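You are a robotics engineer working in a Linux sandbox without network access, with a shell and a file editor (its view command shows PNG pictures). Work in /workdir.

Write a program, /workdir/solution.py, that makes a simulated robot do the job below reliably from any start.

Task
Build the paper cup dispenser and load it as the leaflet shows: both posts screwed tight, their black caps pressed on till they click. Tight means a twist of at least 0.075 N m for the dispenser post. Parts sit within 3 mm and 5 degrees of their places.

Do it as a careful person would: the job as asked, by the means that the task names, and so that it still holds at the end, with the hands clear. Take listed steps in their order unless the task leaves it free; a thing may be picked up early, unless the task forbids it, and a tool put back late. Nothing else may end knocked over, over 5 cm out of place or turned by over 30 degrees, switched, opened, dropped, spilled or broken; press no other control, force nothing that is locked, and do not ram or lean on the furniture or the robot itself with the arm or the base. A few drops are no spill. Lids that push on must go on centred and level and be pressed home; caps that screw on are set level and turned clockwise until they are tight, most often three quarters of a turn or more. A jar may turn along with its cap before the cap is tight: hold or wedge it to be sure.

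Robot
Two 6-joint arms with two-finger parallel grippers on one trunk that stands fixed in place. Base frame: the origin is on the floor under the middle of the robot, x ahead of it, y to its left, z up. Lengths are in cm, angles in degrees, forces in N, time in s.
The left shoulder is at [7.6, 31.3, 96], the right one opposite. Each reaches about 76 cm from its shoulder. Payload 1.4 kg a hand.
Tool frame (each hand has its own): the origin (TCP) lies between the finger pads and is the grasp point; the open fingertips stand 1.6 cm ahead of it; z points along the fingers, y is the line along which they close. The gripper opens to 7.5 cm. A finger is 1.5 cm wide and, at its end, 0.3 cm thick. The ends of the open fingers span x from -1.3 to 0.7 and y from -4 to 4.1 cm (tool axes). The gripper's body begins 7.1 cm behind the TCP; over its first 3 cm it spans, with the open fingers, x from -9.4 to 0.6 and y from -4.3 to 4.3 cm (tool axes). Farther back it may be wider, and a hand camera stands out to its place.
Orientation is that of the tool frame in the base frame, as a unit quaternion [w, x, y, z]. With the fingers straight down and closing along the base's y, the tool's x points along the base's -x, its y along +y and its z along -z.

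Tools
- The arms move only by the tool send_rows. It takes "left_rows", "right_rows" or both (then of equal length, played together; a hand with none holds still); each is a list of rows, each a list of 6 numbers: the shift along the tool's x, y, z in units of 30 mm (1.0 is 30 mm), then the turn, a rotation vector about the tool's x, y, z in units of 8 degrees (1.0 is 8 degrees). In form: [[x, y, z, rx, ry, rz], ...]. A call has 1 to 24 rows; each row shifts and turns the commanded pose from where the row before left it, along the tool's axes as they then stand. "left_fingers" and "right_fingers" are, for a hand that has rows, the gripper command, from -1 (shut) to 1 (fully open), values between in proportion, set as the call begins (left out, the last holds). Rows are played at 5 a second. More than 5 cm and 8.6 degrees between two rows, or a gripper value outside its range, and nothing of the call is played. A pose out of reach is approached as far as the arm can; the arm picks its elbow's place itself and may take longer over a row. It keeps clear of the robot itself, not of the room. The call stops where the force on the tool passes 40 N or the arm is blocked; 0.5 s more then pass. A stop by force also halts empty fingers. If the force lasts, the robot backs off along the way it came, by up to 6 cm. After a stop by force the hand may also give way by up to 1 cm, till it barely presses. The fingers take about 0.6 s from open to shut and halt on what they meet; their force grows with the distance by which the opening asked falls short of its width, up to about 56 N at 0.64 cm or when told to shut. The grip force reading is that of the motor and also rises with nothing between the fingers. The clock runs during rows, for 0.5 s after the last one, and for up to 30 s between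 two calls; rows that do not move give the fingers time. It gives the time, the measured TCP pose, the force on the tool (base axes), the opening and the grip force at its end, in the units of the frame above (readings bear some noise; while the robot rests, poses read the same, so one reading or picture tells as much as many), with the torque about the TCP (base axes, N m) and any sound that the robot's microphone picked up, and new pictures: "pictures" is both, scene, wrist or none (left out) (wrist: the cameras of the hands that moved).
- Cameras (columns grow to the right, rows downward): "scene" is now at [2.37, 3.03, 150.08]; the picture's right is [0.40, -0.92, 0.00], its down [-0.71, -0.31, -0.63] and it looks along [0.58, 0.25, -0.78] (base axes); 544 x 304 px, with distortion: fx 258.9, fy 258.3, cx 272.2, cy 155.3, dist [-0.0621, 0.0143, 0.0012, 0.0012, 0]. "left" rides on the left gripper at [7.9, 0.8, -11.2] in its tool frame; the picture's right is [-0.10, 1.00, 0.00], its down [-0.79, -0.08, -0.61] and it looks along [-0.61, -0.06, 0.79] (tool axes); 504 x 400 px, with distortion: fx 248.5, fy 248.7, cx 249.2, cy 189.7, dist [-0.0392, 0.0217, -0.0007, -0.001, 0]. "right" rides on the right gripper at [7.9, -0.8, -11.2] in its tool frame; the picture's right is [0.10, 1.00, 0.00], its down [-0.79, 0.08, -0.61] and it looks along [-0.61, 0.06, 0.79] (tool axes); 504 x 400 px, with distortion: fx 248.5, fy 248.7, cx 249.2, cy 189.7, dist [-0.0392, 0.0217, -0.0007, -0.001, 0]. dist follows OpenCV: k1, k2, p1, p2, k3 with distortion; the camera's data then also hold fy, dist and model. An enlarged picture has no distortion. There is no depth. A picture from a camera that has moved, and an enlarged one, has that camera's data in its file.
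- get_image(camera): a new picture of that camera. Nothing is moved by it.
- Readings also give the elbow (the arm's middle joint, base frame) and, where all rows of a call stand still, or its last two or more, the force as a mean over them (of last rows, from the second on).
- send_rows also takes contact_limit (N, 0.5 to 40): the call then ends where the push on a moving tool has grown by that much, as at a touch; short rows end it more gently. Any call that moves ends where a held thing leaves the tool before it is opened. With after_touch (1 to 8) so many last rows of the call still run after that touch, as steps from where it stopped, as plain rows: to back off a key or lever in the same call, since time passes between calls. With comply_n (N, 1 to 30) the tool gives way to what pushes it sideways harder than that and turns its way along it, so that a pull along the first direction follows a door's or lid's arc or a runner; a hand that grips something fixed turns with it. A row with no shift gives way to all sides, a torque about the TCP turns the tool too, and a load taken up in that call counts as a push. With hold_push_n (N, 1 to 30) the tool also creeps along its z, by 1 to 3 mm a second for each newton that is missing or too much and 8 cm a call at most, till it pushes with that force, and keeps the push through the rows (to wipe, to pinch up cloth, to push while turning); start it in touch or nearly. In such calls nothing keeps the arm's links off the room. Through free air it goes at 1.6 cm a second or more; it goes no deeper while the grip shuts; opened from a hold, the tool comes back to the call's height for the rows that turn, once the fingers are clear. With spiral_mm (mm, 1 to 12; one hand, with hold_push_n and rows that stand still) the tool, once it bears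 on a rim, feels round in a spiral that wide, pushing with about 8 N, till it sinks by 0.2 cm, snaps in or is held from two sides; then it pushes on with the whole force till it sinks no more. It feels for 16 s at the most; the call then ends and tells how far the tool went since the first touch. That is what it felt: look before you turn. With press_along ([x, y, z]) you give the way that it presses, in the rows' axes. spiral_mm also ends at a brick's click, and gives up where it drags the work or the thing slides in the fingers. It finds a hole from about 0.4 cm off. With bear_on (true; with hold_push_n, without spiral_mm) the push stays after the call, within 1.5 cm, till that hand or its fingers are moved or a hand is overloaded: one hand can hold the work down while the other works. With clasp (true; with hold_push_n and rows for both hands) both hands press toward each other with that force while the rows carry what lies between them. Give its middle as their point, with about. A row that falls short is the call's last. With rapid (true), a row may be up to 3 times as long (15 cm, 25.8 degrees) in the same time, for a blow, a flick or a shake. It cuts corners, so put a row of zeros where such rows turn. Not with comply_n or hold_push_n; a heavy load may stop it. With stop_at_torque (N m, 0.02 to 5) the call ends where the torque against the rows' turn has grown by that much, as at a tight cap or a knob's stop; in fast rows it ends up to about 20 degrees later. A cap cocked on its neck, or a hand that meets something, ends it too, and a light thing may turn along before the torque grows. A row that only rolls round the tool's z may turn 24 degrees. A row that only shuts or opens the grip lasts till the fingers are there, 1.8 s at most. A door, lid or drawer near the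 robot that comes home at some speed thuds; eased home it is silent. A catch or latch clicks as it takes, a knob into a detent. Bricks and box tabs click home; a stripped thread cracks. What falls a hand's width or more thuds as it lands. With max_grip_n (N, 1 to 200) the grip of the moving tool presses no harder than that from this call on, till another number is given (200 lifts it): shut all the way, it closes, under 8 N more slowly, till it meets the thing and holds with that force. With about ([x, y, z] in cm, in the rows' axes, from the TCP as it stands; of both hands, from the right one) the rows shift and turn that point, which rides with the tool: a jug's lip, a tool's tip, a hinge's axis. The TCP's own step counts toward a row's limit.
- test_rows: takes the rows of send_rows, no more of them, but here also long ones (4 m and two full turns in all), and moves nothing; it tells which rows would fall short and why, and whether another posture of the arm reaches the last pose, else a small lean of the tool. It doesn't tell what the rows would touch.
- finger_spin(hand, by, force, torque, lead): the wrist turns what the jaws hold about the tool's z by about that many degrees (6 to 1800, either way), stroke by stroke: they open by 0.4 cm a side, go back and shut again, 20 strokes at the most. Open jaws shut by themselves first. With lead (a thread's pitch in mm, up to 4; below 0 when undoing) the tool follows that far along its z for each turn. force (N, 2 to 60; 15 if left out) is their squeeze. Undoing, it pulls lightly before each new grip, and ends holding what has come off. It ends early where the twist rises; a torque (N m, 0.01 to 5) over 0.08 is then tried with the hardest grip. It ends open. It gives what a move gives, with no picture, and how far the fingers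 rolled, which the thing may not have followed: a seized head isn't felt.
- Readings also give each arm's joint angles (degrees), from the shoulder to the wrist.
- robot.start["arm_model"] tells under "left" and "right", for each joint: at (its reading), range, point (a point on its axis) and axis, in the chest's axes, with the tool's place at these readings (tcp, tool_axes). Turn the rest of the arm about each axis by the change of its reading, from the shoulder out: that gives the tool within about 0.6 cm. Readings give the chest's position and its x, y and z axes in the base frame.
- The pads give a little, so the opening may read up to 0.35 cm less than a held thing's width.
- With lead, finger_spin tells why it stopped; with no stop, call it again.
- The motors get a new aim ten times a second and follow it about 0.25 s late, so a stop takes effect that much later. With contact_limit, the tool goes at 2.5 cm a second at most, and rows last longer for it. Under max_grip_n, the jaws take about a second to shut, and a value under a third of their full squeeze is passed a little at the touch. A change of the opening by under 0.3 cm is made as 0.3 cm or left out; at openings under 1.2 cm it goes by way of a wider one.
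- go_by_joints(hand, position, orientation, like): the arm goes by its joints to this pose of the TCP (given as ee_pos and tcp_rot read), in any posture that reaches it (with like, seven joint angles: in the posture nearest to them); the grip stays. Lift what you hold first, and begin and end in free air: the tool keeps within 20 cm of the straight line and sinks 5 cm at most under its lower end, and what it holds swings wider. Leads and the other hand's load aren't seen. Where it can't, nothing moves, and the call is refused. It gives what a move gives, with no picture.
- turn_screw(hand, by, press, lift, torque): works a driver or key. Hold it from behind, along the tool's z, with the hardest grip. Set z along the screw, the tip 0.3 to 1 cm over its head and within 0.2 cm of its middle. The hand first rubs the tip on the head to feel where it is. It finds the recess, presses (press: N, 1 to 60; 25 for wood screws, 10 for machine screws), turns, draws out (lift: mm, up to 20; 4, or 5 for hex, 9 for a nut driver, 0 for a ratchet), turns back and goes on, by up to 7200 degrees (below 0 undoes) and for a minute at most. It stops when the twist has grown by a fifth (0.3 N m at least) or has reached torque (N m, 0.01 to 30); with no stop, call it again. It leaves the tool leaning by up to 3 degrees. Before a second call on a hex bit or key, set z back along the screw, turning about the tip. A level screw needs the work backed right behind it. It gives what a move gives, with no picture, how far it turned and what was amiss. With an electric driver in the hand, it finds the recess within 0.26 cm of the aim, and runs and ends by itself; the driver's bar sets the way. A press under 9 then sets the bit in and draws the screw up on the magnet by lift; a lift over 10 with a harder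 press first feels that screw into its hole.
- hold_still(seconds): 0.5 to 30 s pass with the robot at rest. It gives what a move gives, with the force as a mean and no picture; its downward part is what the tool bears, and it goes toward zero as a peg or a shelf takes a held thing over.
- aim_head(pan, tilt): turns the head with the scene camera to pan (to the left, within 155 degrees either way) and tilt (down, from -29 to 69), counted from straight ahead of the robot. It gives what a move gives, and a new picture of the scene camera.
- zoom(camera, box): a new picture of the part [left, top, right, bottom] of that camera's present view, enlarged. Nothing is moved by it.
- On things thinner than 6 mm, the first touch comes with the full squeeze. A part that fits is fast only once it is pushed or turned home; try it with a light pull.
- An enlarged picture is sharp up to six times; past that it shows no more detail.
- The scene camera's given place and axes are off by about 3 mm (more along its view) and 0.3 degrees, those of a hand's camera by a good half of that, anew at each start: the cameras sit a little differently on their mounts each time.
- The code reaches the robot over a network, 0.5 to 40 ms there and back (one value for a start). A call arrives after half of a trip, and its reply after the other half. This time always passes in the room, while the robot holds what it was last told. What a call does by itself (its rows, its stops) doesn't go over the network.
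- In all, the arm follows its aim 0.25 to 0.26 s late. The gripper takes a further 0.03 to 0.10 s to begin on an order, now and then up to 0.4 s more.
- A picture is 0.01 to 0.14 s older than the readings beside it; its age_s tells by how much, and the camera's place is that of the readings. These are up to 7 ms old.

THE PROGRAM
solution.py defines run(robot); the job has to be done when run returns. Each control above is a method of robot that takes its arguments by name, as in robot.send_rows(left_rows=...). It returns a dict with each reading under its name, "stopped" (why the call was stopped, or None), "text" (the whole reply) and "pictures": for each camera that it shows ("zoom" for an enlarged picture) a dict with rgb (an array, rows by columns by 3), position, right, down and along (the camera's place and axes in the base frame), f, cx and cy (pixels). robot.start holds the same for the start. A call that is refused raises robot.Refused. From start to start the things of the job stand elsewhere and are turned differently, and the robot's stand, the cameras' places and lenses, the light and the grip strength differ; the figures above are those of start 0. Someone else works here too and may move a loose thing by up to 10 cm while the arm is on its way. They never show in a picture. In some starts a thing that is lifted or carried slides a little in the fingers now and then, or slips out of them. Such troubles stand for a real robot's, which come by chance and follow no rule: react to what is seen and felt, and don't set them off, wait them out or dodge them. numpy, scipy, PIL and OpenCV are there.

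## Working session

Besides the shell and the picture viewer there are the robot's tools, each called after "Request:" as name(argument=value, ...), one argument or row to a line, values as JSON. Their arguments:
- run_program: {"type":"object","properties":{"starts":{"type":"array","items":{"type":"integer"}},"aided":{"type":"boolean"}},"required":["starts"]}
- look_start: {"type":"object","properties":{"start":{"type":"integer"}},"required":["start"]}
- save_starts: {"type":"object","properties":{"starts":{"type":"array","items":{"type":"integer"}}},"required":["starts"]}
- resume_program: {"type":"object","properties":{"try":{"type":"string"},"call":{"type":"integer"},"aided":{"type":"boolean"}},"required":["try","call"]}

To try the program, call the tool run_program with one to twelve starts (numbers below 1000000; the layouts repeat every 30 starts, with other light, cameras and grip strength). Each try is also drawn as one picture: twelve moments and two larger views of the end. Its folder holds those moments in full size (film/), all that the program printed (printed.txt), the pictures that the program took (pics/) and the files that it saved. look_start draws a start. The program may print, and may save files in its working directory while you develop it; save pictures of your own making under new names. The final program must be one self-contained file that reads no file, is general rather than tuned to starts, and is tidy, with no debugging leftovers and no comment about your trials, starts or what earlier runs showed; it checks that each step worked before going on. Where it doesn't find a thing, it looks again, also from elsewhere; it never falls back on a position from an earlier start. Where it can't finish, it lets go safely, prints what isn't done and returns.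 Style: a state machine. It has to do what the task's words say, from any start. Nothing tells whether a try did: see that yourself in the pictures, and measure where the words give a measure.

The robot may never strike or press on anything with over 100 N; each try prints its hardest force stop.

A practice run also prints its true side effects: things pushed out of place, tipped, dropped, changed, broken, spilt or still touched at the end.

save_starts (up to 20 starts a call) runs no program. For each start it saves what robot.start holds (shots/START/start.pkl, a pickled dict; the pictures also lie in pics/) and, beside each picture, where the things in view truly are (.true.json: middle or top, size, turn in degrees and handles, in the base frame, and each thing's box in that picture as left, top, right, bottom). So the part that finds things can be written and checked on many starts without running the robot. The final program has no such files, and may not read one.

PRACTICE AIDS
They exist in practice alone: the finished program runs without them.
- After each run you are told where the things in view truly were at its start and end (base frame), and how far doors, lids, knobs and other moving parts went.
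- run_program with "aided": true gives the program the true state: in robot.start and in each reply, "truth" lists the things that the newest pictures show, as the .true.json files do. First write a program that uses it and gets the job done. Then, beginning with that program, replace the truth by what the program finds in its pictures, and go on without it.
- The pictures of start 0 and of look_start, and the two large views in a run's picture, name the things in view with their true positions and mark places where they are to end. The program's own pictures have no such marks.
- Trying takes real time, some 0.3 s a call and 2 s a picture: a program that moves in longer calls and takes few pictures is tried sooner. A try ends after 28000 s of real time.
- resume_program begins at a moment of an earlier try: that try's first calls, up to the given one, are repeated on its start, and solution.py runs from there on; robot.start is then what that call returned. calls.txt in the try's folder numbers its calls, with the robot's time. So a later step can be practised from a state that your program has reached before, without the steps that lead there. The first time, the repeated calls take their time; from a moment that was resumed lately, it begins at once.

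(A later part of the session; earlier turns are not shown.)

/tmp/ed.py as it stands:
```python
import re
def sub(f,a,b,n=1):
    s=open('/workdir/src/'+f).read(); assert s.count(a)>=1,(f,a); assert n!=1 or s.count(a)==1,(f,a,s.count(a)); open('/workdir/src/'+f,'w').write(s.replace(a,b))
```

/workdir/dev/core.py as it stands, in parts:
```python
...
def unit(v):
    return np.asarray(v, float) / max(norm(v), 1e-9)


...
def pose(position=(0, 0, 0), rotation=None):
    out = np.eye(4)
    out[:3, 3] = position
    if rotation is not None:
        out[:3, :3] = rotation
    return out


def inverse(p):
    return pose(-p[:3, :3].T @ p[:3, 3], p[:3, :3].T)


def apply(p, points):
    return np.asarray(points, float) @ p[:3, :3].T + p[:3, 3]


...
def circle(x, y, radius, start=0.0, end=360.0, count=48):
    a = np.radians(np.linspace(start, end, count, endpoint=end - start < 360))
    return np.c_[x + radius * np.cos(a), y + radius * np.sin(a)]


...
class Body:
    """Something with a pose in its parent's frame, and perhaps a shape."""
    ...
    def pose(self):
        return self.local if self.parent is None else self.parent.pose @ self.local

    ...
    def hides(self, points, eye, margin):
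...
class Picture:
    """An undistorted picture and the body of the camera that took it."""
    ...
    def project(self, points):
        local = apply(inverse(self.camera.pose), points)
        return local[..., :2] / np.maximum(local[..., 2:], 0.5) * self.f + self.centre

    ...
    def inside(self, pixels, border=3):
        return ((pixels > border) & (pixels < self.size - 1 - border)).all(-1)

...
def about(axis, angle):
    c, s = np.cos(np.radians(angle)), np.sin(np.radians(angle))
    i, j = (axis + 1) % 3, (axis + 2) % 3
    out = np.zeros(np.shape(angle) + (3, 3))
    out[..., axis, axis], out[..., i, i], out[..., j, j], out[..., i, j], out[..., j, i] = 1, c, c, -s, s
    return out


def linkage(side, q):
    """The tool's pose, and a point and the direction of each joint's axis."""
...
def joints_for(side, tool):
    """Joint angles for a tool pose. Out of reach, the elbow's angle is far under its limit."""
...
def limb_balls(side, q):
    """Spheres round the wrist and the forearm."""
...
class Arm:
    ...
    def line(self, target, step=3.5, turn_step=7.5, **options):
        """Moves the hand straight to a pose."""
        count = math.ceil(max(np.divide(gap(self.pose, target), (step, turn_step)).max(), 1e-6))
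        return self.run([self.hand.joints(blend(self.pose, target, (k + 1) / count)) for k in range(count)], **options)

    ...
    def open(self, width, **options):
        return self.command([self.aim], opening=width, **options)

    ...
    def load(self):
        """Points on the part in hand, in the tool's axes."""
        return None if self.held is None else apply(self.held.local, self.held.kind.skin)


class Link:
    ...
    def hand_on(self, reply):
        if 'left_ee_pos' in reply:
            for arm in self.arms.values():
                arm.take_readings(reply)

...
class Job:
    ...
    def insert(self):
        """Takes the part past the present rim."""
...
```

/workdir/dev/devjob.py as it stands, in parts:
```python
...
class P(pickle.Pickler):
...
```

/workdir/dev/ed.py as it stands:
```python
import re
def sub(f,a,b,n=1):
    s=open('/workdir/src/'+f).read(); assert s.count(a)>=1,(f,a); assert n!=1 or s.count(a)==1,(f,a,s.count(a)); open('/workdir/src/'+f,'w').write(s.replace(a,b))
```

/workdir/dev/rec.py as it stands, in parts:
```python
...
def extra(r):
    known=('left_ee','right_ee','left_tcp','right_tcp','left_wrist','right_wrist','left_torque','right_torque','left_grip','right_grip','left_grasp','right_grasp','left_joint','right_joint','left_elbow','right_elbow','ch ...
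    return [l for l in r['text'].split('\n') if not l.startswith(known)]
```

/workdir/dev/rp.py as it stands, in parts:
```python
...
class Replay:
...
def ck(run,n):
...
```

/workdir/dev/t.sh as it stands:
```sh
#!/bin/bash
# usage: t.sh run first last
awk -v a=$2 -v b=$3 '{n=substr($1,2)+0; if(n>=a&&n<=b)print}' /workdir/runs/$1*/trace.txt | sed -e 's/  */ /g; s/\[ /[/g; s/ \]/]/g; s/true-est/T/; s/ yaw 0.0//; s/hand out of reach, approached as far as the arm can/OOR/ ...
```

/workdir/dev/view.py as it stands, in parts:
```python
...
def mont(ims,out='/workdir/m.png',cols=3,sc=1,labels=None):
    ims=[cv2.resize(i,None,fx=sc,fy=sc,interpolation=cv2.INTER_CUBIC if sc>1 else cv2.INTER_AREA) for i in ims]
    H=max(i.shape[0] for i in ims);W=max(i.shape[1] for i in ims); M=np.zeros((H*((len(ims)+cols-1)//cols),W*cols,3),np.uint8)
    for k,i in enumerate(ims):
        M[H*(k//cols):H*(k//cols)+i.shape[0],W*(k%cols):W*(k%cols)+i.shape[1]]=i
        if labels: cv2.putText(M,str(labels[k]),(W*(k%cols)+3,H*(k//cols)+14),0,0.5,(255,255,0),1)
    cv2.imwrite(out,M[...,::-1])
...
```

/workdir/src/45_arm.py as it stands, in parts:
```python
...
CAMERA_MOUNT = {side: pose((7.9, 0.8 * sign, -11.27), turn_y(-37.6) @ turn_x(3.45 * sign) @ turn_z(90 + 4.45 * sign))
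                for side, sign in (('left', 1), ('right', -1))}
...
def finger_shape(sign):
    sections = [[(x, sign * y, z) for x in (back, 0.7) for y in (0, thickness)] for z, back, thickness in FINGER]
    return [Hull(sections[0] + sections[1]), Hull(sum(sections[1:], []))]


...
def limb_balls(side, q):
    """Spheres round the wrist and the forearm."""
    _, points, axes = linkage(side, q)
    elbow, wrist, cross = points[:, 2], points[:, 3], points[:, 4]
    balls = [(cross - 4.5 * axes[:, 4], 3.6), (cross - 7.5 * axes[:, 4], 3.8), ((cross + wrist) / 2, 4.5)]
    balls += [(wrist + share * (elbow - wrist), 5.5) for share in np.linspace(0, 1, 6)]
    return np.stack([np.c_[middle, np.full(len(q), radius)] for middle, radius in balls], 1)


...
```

View /workdir/runs/028_start220/film.png

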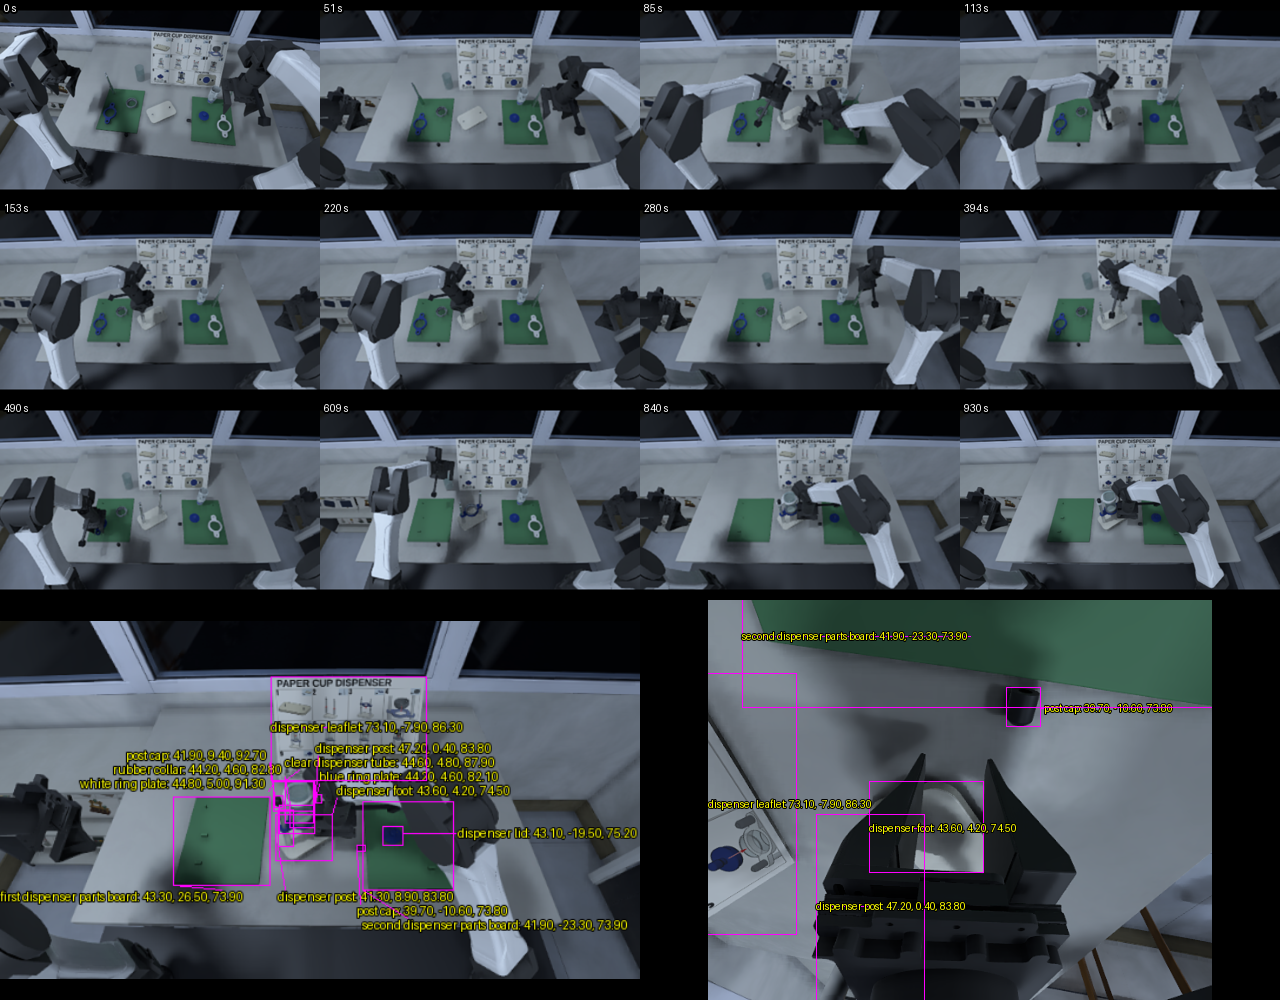

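```bash
cd /workdir; cat > t4.py <<'E'
import sys; sys.path.insert(0,'dev')
from rp import *
def frames(side,q):
    tool,p,a=linkage(side,q); sw=about(2,q[0]); pitch=sw@about(1,q[1]+q[2]+q[3]-180); 
    return dict(fore=pose(p[3],sw@about(1,q[1]+q[2]-90)),pitch=pose(p[4],pitch),yaw=pose(p[4],pitch@about(0,q[4])),tool=tool)
for run,n0,calls in(('028_start220',602,range(603,612)),('028_start213',673,range(674,682)),('028_start212',617,range(619,632))):
    j=ck(run,n0); R=j.link.robot; arm=j.arm; print(run,'foot',j.foot.position)
    ts=[t for t in j.bench.things if t is not j.part and t.kind not in(BOARD,)]
    for n in calls:
        e=R.L[n-1]
        if e['name']!='send_rows': continue
        j.link.hand_on(e['reply']); q=joints_for(arm.side,arm.pose); B=limb_balls(arm.side,q[None])[0]
        best=[]
        for t in ts:
            sk=apply(t.pose,t.kind.skin); d=cdist(sk,B[:,:3])-B[:,3]; i,k=np.unravel_index(d.argmin(),d.shape); best.append((d.min(),t.name,k,sk[i]))
        d,name,k,p=min(best,key=lambda b:b[0]); F=frames(arm.side,q)
        print(n,q.round(),'%.1f'%d,name,k,*[(f,apply(inverse(T),p).round(1)) for f,T in F.items() if f in('fore','pitch')],[x[-6:] for x in extra(e['reply']) if 'leant' in x],len(e['args'].get(arm.side+'_rows',[])))
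E
OMP_NUM_THREADS=1 python t4.py | sed 's/array//g'
```

```text
028_start220 foot [43.08  4.68 72.96]
603 [-48.  -8. 106.  74.  35.  78.] 45.7 cups 0 ('fore', ([  8.6,  37.2, -38.7])) ('pitch', ([ -2.2,  37.2, -32.2])) [] 1
604 [38. 44. 88. 51. -3. 52.] 5.0 tube 2 ('fore', ([11.1,  3.4, -4.2])) ('pitch', ([ 6. ,  3.4, -2.9])) [] 18
607 [38. 44. 90. 43. -3. 52.] 4.5 tube 2 ('fore', ([11. ,  3.4, -2.9])) ('pitch', ([ 5.3,  3.4, -2.6])) ['o 10 N'] 2
609 [38. 44. 92. 38. -3. 53.] 4.4 tube 2 ('fore', ([11. ,  3.4, -1.8])) ('pitch', ([ 5.5,  3.4, -2.4])) ['o 17 N'] 5
610 [38. 44. 92. 38. -3. 52.] 4.3 tube 2 ('fore', ([10.9,  3.5, -1.7])) ('pitch', ([ 5.4,  3.5, -2.2])) ['o 22 N'] 2
611 [38. 44. 91. 37. -3. 52.] 4.2 tube 2 ('fore', ([11. ,  3.5, -2.1])) ('pitch', ([ 5. ,  3.5, -2.6])) ['o 26 N'] 2
028_start213 foot [50.36 -2.41 72.94]
674 [-48.  -7. 105.  75.  36.  79.] 49.6 white plate 1 ('fore', ([ -5.3,  47. , -34.4])) ('pitch', ([-13.9,  47. , -24.5])) [] 1
675 [ 45.  62.  63.  72. -18.  46.] 5.7 cap 3 ('fore', ([ 8.1, -7.5, -2.2])) ('pitch', ([ 7. , -7.5,  2.8])) ['o 11 N'] 23
678 [ 44.  63.  67.  67. -18.  47.] 4.3 cap 3 ('fore', ([ 7.2, -6.6,  1.2])) ('pitch', ([ 7.1, -6.6,  5.6])) [] 2
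680 [ 43.  64.  69.  63. -18.  49.] 3.4 white plate 3 ('fore', ([ 4.8, -7.2, -2. ])) ('pitch', ([ 3.4, -7.2,  3.5])) [] 2
681 [ 43.  64.  69.  63. -18.  48.] 3.3 white plate 3 ('fore', ([ 4.7, -7.2, -1.8])) ('pitch', ([ 3.4, -7.2,  3.7])) [] 2
028_start212 foot [52.59 12.68 72.96]
619 [-29.  43.  96.  39.  22. -68.] 5.1 white plate 2 ('fore', ([10.4,  5.9, -1.7])) ('pitch', ([ 5.2,  5.9, -1.8])) [] 18
622 [-28.  46.  97.  34.  22. -70.] 3.5 white plate 2 ('fore', ([8.8, 4.9, 0.5])) ('pitch', ([5.4, 4.9, 0.4])) [] 2
624 [-28.  48.  97.  31.  22. -71.] 2.9 white plate 2 ('fore', ([7.6, 4.7, 1.7])) ('pitch', ([5.3, 4.7, 1.7])) [] 2
625 [-28.  48.  98.  30.  22. -71.] 2.9 white plate 2 ('fore', ([7.6, 4.7, 1.8])) ('pitch', ([5.4, 4.7, 1.7])) [] 2
626 [-27.  48.  97.  30.  22. -70.] 2.8 white plate 2 ('fore', ([7.5, 4.6, 1.8])) ('pitch', ([5.3, 4.6, 1.8])) ['to 5 N'] 2
627 [-27.  48.  97.  30.  22. -70.] 2.8 white plate 2 ('fore', ([7.5, 4.5, 1.8])) ('pitch', ([5.4, 4.5, 1.8])) ['to 6 N'] 2
628 [-27.  49.  97.  30.  23. -70.] 2.7 white plate 2 ('fore', ([7.4, 4.5, 1.8])) ('pitch', ([5.3, 4.5, 1.9])) ['to 6 N'] 2
629 [-27.  49.  97.  31.  23. -71.] 2.7 white plate 2 ('fore', ([7.4, 4.5, 1.8])) ('pitch', ([5.3, 4.5, 2. ])) ['to 8 N'] 2
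630 [-26.  49.  97.  30.  21. -71.] 2.3 white plate 2 ('fore', ([7. , 3.8, 2.2])) ('pitch', ([5.4, 3.8, 2.5])) ['to 9 N'] 1
631 [-26.  49.  97.  30.  22. -71.] 2.0 white plate 2 ('fore', ([7.1, 3.6, 1.9])) ('pitch', ([5.2, 3.6, 2.3])) ['to 7 N'] 1
```

```bash
cd /workdir; ps aux --sort=-rss | head -3 | cut -c1-150; cat dev/view.py; ls runs/028_start220 | grep -v '^shot\|^ck_' ; ls runs/028_start220/film; ls runs/028_start220 | grep 'shot0[56]' | tr '\n' ' '
```

```text
USER       PID %CPU %MEM    VSZ   RSS TTY      STAT START   TIME COMMAND
root         1  0.4  0.3  67444 14436 ?        S<Ll Dec26   2:52 /process_api --firecracker-init --addr 0.0.0.0:2024 --max-ws-buffer-size 32768 --bloc
import sys,pickle,glob,cv2,numpy as np
def load(run): return pickle.load(open(glob.glob(f'/workdir/runs/{int(run):03d}_*/log.pkl')[0],'rb'))
def pics(L,pred=lambda t:True):
    return [(i,e['tag'],p) for i,e in enumerate(L['log']) for c,p in e['reply'].get('pictures',{}).items() if pred(e['tag'])]
def mont(ims,out='/workdir/m.png',cols=3,sc=1,labels=None):
    ims=[cv2.resize(i,None,fx=sc,fy=sc,interpolation=cv2.INTER_CUBIC if sc>1 else cv2.INTER_AREA) for i in ims]
    H=max(i.shape[0] for i in ims);W=max(i.shape[1] for i in ims); M=np.zeros((H*((len(ims)+cols-1)//cols),W*cols,3),np.uint8)
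    for k,i in enumerate(ims):
        M[H*(k//cols):H*(k//cols)+i.shape[0],W*(k%cols):W*(k%cols)+i.shape[1]]=i
        if labels: cv2.putText(M,str(labels[k]),(W*(k%cols)+3,H*(k//cols)+14),0,0.5,(255,255,0),1)
    cv2.imwrite(out,M[...,::-1])
def plot(series,size=(400,280),title='',lines=False,equal=False):
    W,H=size; im=np.full((H,W,3),255,np.uint8); cols=[(200,0,0),(0,0,220),(0,150,0),(200,120,0),(150,0,150),(0,150,150),(0,0,0)]
    A=np.vstack([np.c_[x,y] for x,y in series]); lo,hi=A.min(0),A.max(0); sp=np.maximum(hi-lo,1e-6)
    if equal: s=max(sp[0]/W,sp[1]/H); mid=(lo+hi)/2; sp=np.array([W,H])*s; lo=mid-sp/2; hi=mid+sp/2
    lo=lo-0.06*sp; sp=sp*1.12; P=lambda x,y:(int((x-lo[0])/sp[0]*W),int(H-(y-lo[1])/sp[1]*H))
    for ax in (0,1):
        st=10**np.floor(np.log10(sp[ax]/3)); st*=5 if sp[ax]/st>18 else 2 if sp[ax]/st>8 else 1
        for v in np.arange(np.ceil(lo[ax]/st),(lo[ax]+sp[ax])/st)*st:
            a,b=(P(v,lo[1]),P(v,lo[1]+sp[1])) if ax==0 else (P(lo[0],v),P(lo[0]+sp[0],v))
            cv2.line(im,a,b,(120,)*3 if abs(v)<1e-9 else (225,)*3); cv2.putText(im,'%g'%round(v,4),(a[0]+2,a[1]-3),0,0.35,(60,60,60))
    for k,(x,y) in enumerate(series):
        p=[P(a,b) for a,b in zip(x,y)]
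        for i,u in enumerate(p):
            cv2.circle(im,u,2,cols[k%7],-1)
            if lines and i: cv2.line(im,p[i-1],u,cols[k%7])
    cv2.putText(im,title,(40,14),0,0.45,(0,0,0)); cv2.rectangle(im,(0,0),(W-1,H-1),(0,0,0)); return im
def shots(run,cols=3,sc=1,pat='*'):
    fs=sorted(glob.glob('/workdir/runs/%03d_*/shot%s.[pj][np]g'%(run,pat))); mont([cv2.imread(f)[...,::-1] for f in fs],cols=cols,sc=sc,labels=[f.split('/')[-1][4:-4] for f in fs])
def show(run,calls,cols=3,sc=1):
    fs=[f for c in calls for f in sorted(glob.glob('/workdir/runs/%s*/shot%04d_*.jpg'%(run,c)))]; mont([cv2.imread(f)[...,::-1] for f in fs],cols=cols,sc=sc,labels=[f.split('/')[-1][4:-4] for f in fs])
if __name__=='__main__': show(sys.argv[1],[int(a) for a in sys.argv[2:]])
calls.txt
film
film.png
log.pkl
pics
printed.txt
solution.py
trace.txt
00_0s.png
01_51s.png
02_85s.png
03_113s.png
04_153s.png
05_220s.png
06_280s.png
07_394s.png
08_490s.png
09_609s.png
10_840s.png
11_930s.png
shot0500_0_align.jpg shot0500_1_align.jpg shot0512_0_insert.jpg shot0512_1_insert.jpg shot0519_0_inspect.jpg shot0519_1_inspect.jpg shot0519_2_inspect.jpg shot0531_0_choose.jpg shot0531_1_choose.jpg shot0531_2_choose.jpg shot0534_0_choose.jpg shot0534_1_choose.jpg shot0534_2_choose.jpg shot0538_0_pick.jpg shot0538_1_pick.jpg shot0540_0_pick.jpg shot0547_0_lift.jpg shot0549_0_carry.jpg shot0551_0_carry.jpg shot0551_1_carry.jpg shot0553_0_carry.jpg shot0553_1_carry.jpg shot0555_0_carry.jpg shot0557_0_carry.jpg shot0557_1_carry.jpg shot0560_0_align.jpg shot0560_1_align.jpg shot0567_0_align.jpg shot0567_1_align.jpg shot0580_0_insert.jpg shot0580_1_insert.jpg shot0589_0_inspect.jpg shot0589_1_inspect.jpg shot0589_2_inspect.jpg shot0602_0_choose.jpg shot0602_1_choose.jpg shot0602_2_choose.jpg shot0606_0_pick.jpg shot0606_1_pick.jpg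 shot0608_0_pick.jpg shot0626_0_choose.jpg shot0626_1_choose.jpg shot0626_2_choose.jpg shot0630_0_pick.jpg shot0630_1_pick.jpg shot0632_0_pick.jpg shot0663_0_review.jpg shot0663_1_review.jpg shot0663_2_review.jpg shot0666_0_choose.jpg shot0666_1_choose.jpg shot0666_2_choose.jpg shot0670_0_pick.jpg shot0670_1_pick.jpg shot0672_0_pick.jpg shot0689_0_choose.jpg shot0689_1_choose.jpg shot0689_2_choose.jpg shot0693_0_pick.jpg shot0693_1_pick.jpg shot0695_0_pick.jpg 
```

```bash
cd /workdir; cat > dev/wrist.py <<'E'
from rp import *
def frames(side,q):
    tool,p,a=linkage(side,q); sw=about(2,q[0]); pitch=sw@about(1,q[1]+q[2]+q[3]-180)
    return dict(fore=pose(p[3],sw@about(1,q[1]+q[2]-90)),pitch=pose(p[4],pitch),yaw=pose(p[4],pitch@about(0,q[4])),tool=tool)
def collect(runs):
    out=[]
    for d in runs:
        run=d.split('/')[-1]
        try: R=Replay(run,0)
        except Exception: continue
        for n,e in enumerate(R.L,1):
            if 'fit' not in e: continue
            k=len(e['fit'])
            for m,f in zip(range(n-k+1,n+1),e['fit']):
                x=R.L[m-1]
                if x['name']!='zoom': continue
                data=x['reply']['pictures']['zoom']; cam=x['args']['camera']
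                if abs(data['f']-255)>40: continue
                for side,(T,op) in f[2].items():
                    if side==cam: continue
                    q=joints_for(side,T); F=frames(side,q); c=apply(inverse(f[0]),apply(F['pitch'],(0,0,2)))
                    u=c[:2]/c[2]*data['f']
                    if c[2]>5 and abs(u[0])<190 and abs(u[1])<(130 if cam!='scene' else 100): out.append(dict(run=run,m=m,file=R.files[m],data=data,cam=f[0],name=cam,side=side,q=q,dist=norm(c),eye=unit(apply(inverse(F['pitch']),f[0][:3,3])),u=u))
    return out
if __name__=='__main__':
    W=collect(sorted(glob.glob('/workdir/runs/02[5-8]_*'))); pickle.dump(W,open('/workdir/dev/wrists.pkl','wb')); print(len(W),collections.Counter((w['name'],w['side']) for w in W))
E
OMP_NUM_THREADS=1 python dev/wrist.py; cat > t4.py <<'E'
import sys; sys.path.insert(0,'dev')
from wrist import *
W=pickle.load(open('dev/wrists.pkl','rb'))
def show(ws,extra_balls=None,cols=3):
    ims=[]
    for w in ws:
        rgb=cv2.imread(w['file'])[...,::-1]; p=Picture({**w['data'],'rgb':rgb.copy()},Body('c',w['cam'])); F=frames(w['side'],w['q'])
        c=p.project(apply(F['pitch'],(0,0,1))); sc=420/(30*p.f/w['dist']); M=np.float32([[sc,0,210-sc*c[0]],[0,sc,210-sc*c[1]]])
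        im=cv2.warpAffine((255*(rgb/255.)**0.5).astype(np.uint8),M,(420,420),flags=cv2.INTER_CUBIC); P=lambda x:tuple(int(v) for v in (p.project(x)-c)*sc+210)
        for b in limb_balls(w['side'],w['q'][None])[0]: cv2.circle(im,P(b[:3]),int(b[3]*p.f/apply(inverse(w['cam']),b[:3])[2]*sc),(255,255,0),1)
        for k,col in enumerate(((255,0,0),(0,255,0),(0,80,255))): cv2.line(im,P(F['pitch'][:3,3]),P(apply(F['pitch'],np.eye(3)[k]*5)),col,1)
        ims.append(im)
    mont(ims,cols=cols,labels=['%s %d %s %s'%(w['run'][-3:],w['m'],w['side'],w['eye'].round(1)) for w in ws])
if __name__=='__main__':
    ws=[]
    for d in((0,1,0),(0,-1,0),(0.6,0.8,0),(0.6,-0.8,0),(-0.6,0.8,0),(-0.6,-0.8,0)):
        ws.append(max(W,key=lambda w:w['eye']@d-w['dist']/200))
    show(ws)
E
OMP_NUM_THREADS=1 python t4.py
```

```text
156 Counter({('right', 'left'): 115, ('left', 'right'): 41})
```

View /workdir/m.png

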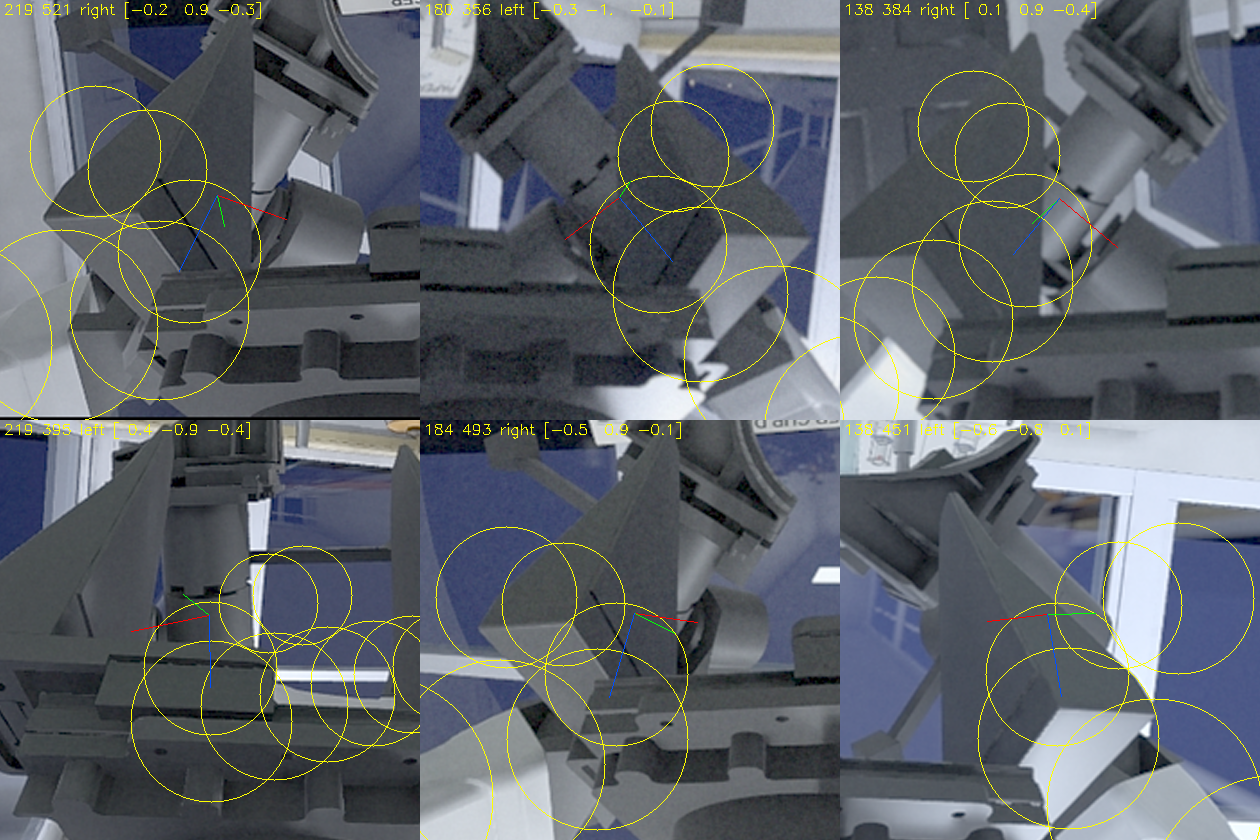

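```bash
cd /workdir; cat > /tmp/e.py <<'E'
import sys; sys.path.insert(0,'dev')
from ed import sub
sub('45_arm.py','''(cross - 4.5 * axes[:, 4], 3.6), (cross - 7.5 * axes[:, 4], 3.8)''','''(cross + 4.5 * axes[:, 4], 3.6), (cross + 7.5 * axes[:, 4], 3.8)''')
E
python /tmp/e.py; cat > t5.py <<'E'
from t4 import *
FS={sg:finger_shape(sg) for sg in(-1,1)}
def clear(w):
    mount=CAMERA_MOUNT[w['name']]; h=Body('hand',w['cam']@inverse(mount),PALM); bl=[h]+[Body('f',pose((0,sg*3.75,0)),FS[sg],h) for sg in(-1,1)]
    pts=apply(frames(w['side'],w['q'])['pitch'],list(itertools.product((-2,2,6,10),(0,),(-3,0,3,6,9))))
    p=Picture({**w['data'],'rgb':np.zeros((396,504,3),np.uint8)},Body('c',w['cam']))
    return (~np.any([b.hides(pts,w['cam'][:3,3],0.3) for b in bl],0)&p.inside(p.project(pts))).mean()
for w in W: w['clear']=clear(w)
W.sort(key=lambda w:-w['clear']); print([round(w['clear'],2) for w in W[:30]])
ws=[]
for w in W:
    if all(w['eye']@v['eye']<0.97 for v in ws): ws.append(w)
show(ws[:6])
E
OMP_NUM_THREADS=1 python t5.py
```

```text
[np.float64(0.8), np.float64(0.8), np.float64(0.7), np.float64(0.7), np.float64(0.65), np.float64(0.6), np.float64(0.55), np.float64(0.55), np.float64(0.5), np.float64(0.45), np.float64(0.4), np.float64(0.4), np.float64(0.4), np.float64(0.4), np.float64(0.4), np.float64(0.35), np.float64(0.35), np.float64(0.35), np.float64(0.35), np.float64(0.3), np.float64(0.3), np.float64(0.3), np.float64(0.3), np.float64(0.3), np.float64(0.3), np.float64(0.3), np.float64(0.3), np.float64(0.25), np.float64(0.25), np.float64(0.25)]
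```

View /workdir/m.png

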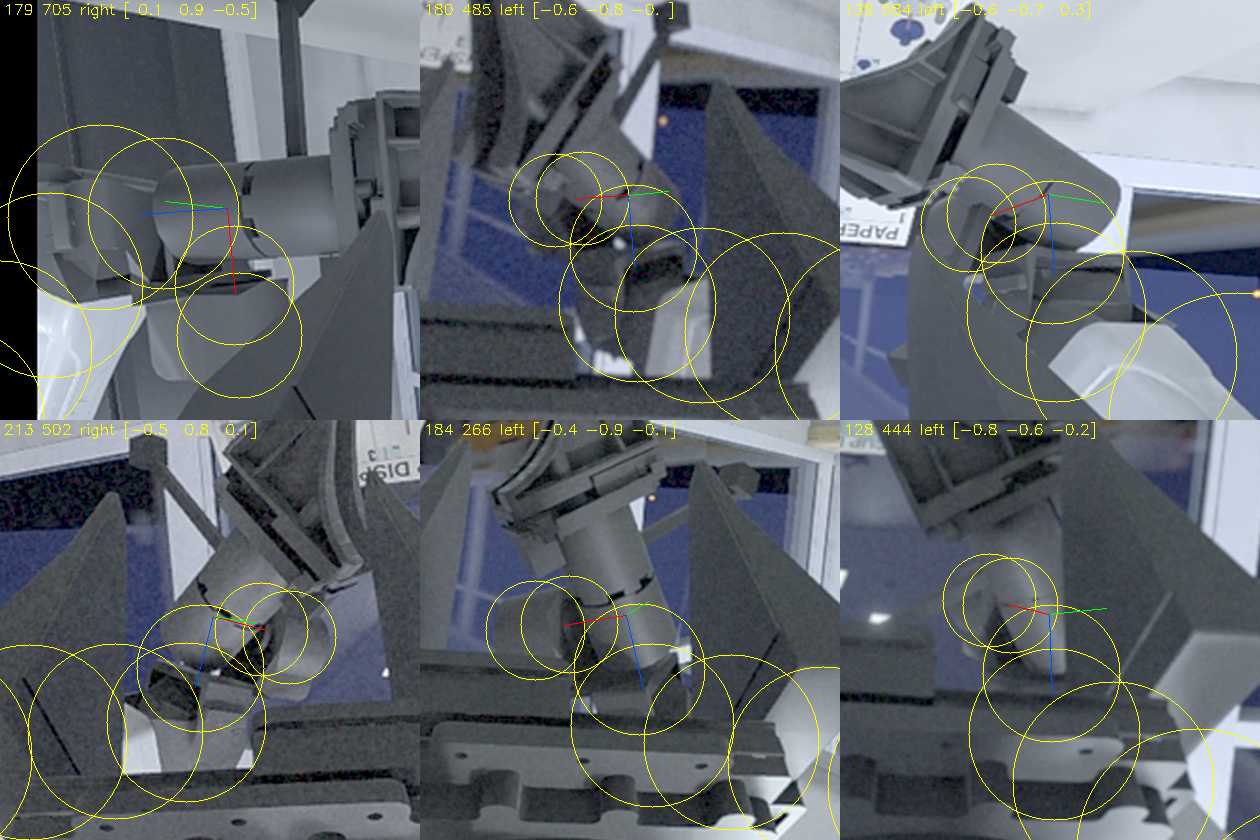

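```bash
cd /workdir; cat > /tmp/e.py <<'E'
import sys; sys.path.insert(0,'dev')
from ed import sub
sub('45_arm.py','''    """Spheres round the wrist and the forearm."""
''','''    """Spheres round the wrist, the motor that stands out from it, and the forearm."""
''')
sub('45_arm.py','''    balls = [(cross + 4.5 * axes[:, 4], 3.6), (cross + 7.5 * axes[:, 4], 3.8), ((cross + wrist) / 2, 4.5)]
''','''    balls = [(cross + out * axes[:, 4] + share * (wrist - cross), radius)
             for out, share, radius in ((5.2, 0, 3.9), (8.3, 0, 4), (8.3, 0.4, 4), (4.5, 0.55, 4.2), (0, 0.5, 4.5))]
''')
E
python /tmp/e.py; cat > t6.py <<'E'
import sys; sys.path.insert(0,'dev')
from wrist import *
for run,n0,calls in(('028_start220',602,range(604,612)),('028_start213',673,range(675,682)),('028_start212',617,range(619,632))):
    j=ck(run,n0); R=j.link.robot; arm=j.arm; print(run,'foot',j.foot.position)
    ts=[t for t in j.bench.things if t is not j.part and t.kind not in(BOARD,)]
    for n in calls:
        e=R.L[n-1]
        if e['name']!='send_rows': continue
        j.link.hand_on(e['reply']); q=joints_for(arm.side,arm.pose); B=limb_balls(arm.side,q[None])[0]
        best=[]
        for t in ts:
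            sk=apply(t.pose,t.kind.skin); d=cdist(sk,B[:,:3])-B[:,3]; i,k=np.unravel_index(d.argmin(),d.shape); best.append((d.min(),t.name,k,sk[i]))
        d,name,k,p=min(best,key=lambda b:b[0]); F=frames(arm.side,q)
        print(n,'%.1f'%d,name,k,apply(inverse(F['pitch']),p).round(1),[x[-6:] for x in extra(e['reply']) if 'leant' in x],len(e['args'].get(arm.side+'_rows',[])))
E
OMP_NUM_THREADS=1 python t6.py; grep -l leant runs/*/trace.txt; grep -h '   !' runs/02*/trace.txt | grep -v 'torque grew\|snap\|forearm' | sed 's/^[^!]*! //; s/[0-9.]\+/N/g' | sort | uniq -c | sort -rn | head | cut -c1-220
```

```text
028_start220 foot [43.08  4.68 72.96]
604 -1.3 post 1 [ 8.3 -0.3 -2.7] [] 18
607 -1.2 post 1 [ 7.6 -0.2 -2.7] ['o 10 N'] 2
609 -1.4 post 1 [ 7.8 -0.2 -2.5] ['o 17 N'] 5
610 -1.6 post 1 [ 7.7 -0.2 -2.4] ['o 22 N'] 2
611 -1.0 post 1 [ 7.3 -0.2 -2.8] ['o 26 N'] 2
028_start213 foot [50.36 -2.41 72.94]
675 3.3 white plate 1 [ 7.5 -7.1  1.3] ['o 11 N'] 23
678 2.4 white plate 2 [ 7.6 -6.2  4.1] [] 2
680 1.9 post 2 [ 8.5 -5.9  2.7] [] 2
681 1.9 post 2 [ 8.5 -5.9  2.9] [] 2
028_start212 foot [52.59 12.68 72.96]
619 -0.1 white plate 1 [10.4  2.5 -2. ] [] 18
622 -1.4 white plate 1 [10.6  1.3  0.2] [] 2
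624 -1.4 white plate 1 [10.   1.9  0.5] [] 2
625 -1.4 white plate 1 [10.   1.8  0.5] [] 2
626 -1.5 white plate 1 [9.9 1.7 0.6] ['to 5 N'] 2
627 -1.6 white plate 1 [10.   1.7  0.7] ['to 6 N'] 2
628 -1.5 white plate 1 [9.9 1.7 0.8] ['to 6 N'] 2
629 -1.6 white plate 1 [9.9 1.6 0.8] ['to 8 N'] 2
630 -1.8 white plate 2 [8.7 1.7 1.5] ['to 9 N'] 1
631 -2.1 white plate 1 [8.4 1.5 1.2] ['to 7 N'] 1
runs/028_start212/trace.txt
runs/028_start213/trace.txt
runs/028_start220/trace.txt
     64 ['left hand out of reach, approached as far as the arm can: row N (row N: the arm would meet the other arm; short by N cm and N degrees)']
     16 ["left hand out of reach, approached as far as the arm can: row N (row N: the arm would meet the robot's body; short by N cm and N degrees)"]
      1 ['stopped in row N (right hand): the held thing left the tool; the commanded pose is now the measured one']
      1 ['stopped in row N (left hand): the force on the tool passed its limit at N N (the readings are from after the stop); the commanded pose is now the measured one']
      1 ["right hand out of reach, approached as far as the arm can: row N (row N: the arm would meet the robot's body; short by N cm and N degrees)"]
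```

```bash
cd /workdir; cat > /tmp/e.py <<'E'
import sys; sys.path.insert(0,'dev')
from ed import sub
sub('45_arm.py','''((5.2, 0, 3.9), (8.3, 0, 4), (8.3, 0.4, 4), (4.5, 0.55, 4.2), (0, 0.5, 4.5))''','''((5.2, 0, 3.5), (8, 0, 3.7), (8, 0.35, 3.7), (4.5, 0.55, 4), (0, 0.5, 4.5))''')
E
python /tmp/e.py; cat dev/plantest.py; grep -n 'leaflet' runs/028_start212/trace.txt | head -5 | cut -c1-150; dev/t.sh 028_start212 631 701 150 | grep -v look; python dev/view.py 028_start212 693 701 860; ls runs/028_start212 | grep 'shot0\(69\|70\|86\)'
```

```text
import sys; sys.path.insert(0,'/workdir/dev')
from lab import *
LAY=pickle.load(open('/workdir/dev/layouts.pkl','rb'))
class Fake:
    def aim_head(s,**k): return s.start
def setup(s):
    f=Fake(); f.start=pickle.load(open(f'/workdir/shots/{s}/start.pkl','rb')); job=Job(f); B=bodies(LAY[s]); bench=job.bench
    if sum(b.kind is POST for b in B)<2: p=[b for b in B if b.kind is POST][0]; B.append(Part(POST,shifted(p.pose,(0,-64,0))))
    if sum(b.kind is BOARD for b in B)<2: p=[b for b in B if b.kind is BOARD][0]; B.append(Part(BOARD,shifted(p.pose,(0,-50,0))))
    for b in B:
        p=[p for p in bench.of(b.kind) if not p.located][0]; T=b.pose
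        if b.kind is FOOT and T[1,0]<0: T=T@pose(rotation=turn_z(180))
        if lean(T)>3 and b.kind.round:
            Rm=T[:3,:3]
            if (Rm[0,2]>0)==(b.kind is CAP) or 5<lean(T)<80 and Rm[0,2]<0: T=pose(b.middle,turn_z(180)@Rm)@pose((0,0,-b.kind.height/2))
        bench.place(p,T,None,np.zeros((6,6)))
    bench.front=min(b.corners()[:,0].min() for b in B if b.kind is BOARD)-12
    for a in job.arms.values():
        T=mirrored(a,*LOOKOUTS[0]); a.body.shape,a.space=a.shape_at(T),a.space_at(T)
    bench.examine=lambda p:None
    return job
if __name__=='__main__':
  for s in (map(int,sys.argv[1:]) if sys.argv[1:] else range(30)):
    job=setup(s); out=[]; t0=time.time()
    for st in STEPS:
        try:
            while 1:
                nxt=job.look_ahead(); nxt==job.choose and job.choose(); t=job.plan; th=angle_between(t.grasp.tool[:3,2],-UP)*np.sign(t.grasp.tool[0,2])
                out.append('%s:%s%.1f/%d%s'%(job.part.name[:3],t.arm.side[0],t.cost,th,'' if job.plan.direct else '>>(%d,%d,%d)'%(*t.place[:2,3],lean(t.place))))
                if job.plan.direct: break
                job.part.put(raised(t.place,-0.05))
        except Setback as e: out.append('**'+str(e)); job.part=[p for p in job.bench.of(st.kind) if p not in job.fitted][0]
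        job.mount(st.kind.fitting.seat); job.fitted.append(job.part)
    print(s,job.foot.position[:2].round(),' '.join(out),'%.0fs'%(time.time()-t0),flush=True)
2:[20 5s]   find leaflet 0.69 [86.23 16.58 86.24] lean 60 unseen
[631 909s] ! ['the left forearm leant on something, up to 7 N']
[631 909s] REVIEW
[640 917s] check board 0.72 board 0.85 foot 0.26 lid 0.66 cups 0.51 cap 0.53 cap 0.00 LOST
[657 917s] find cap 0.13 [93.93 -50.49 73.92] lean 91 T [-43.13 51.99 0.08] tilt 0 z0 0.0
[674 917s] find cap 0.13 [42.36 -50.19 73.49] lean 96 T [8.44 51.69 0.51] tilt 0 z0 0.0
[693 940s] find cap 0.30 [78.53 -4.97 73.84] lean 90 T [-27.73 6.47 0.16] tilt 0 z0 0.0
[695 952s] LOOK_AHEAD
[695 952s] CHOOSE
[698 952s] best_of cap 0.58 from first 0.13 2.1 T [0.16 0.56 0.06] tilt 0 z0 0.0
[701 952s] best_of cap 0.26 from first 0.10 2.0 T [-27.75 6.44 0.25] tilt 0 z0 0.0
[701 952s] PICK cap left w 1.7 at [-0.29 0. 2.22] tilt 28 cost 1.0 
shot0693_0_review.jpg
shot0693_1_review.jpg
shot0693_2_review.jpg
shot0698_0_choose.jpg
shot0698_1_choose.jpg
shot0698_2_choose.jpg
shot0701_0_choose_low.jpg
shot0701_1_choose_low.jpg
shot0701_2_choose_low.jpg
shot0705_0_pick.jpg
shot0705_1_pick.jpg
shot0707_0_pick.jpg
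shot0860_0_review.jpg
shot0860_1_review.jpg
shot0860_2_review.jpg
shot0865_0_choose.jpg
shot0865_1_choose.jpg
shot0865_2_choose.jpg
```

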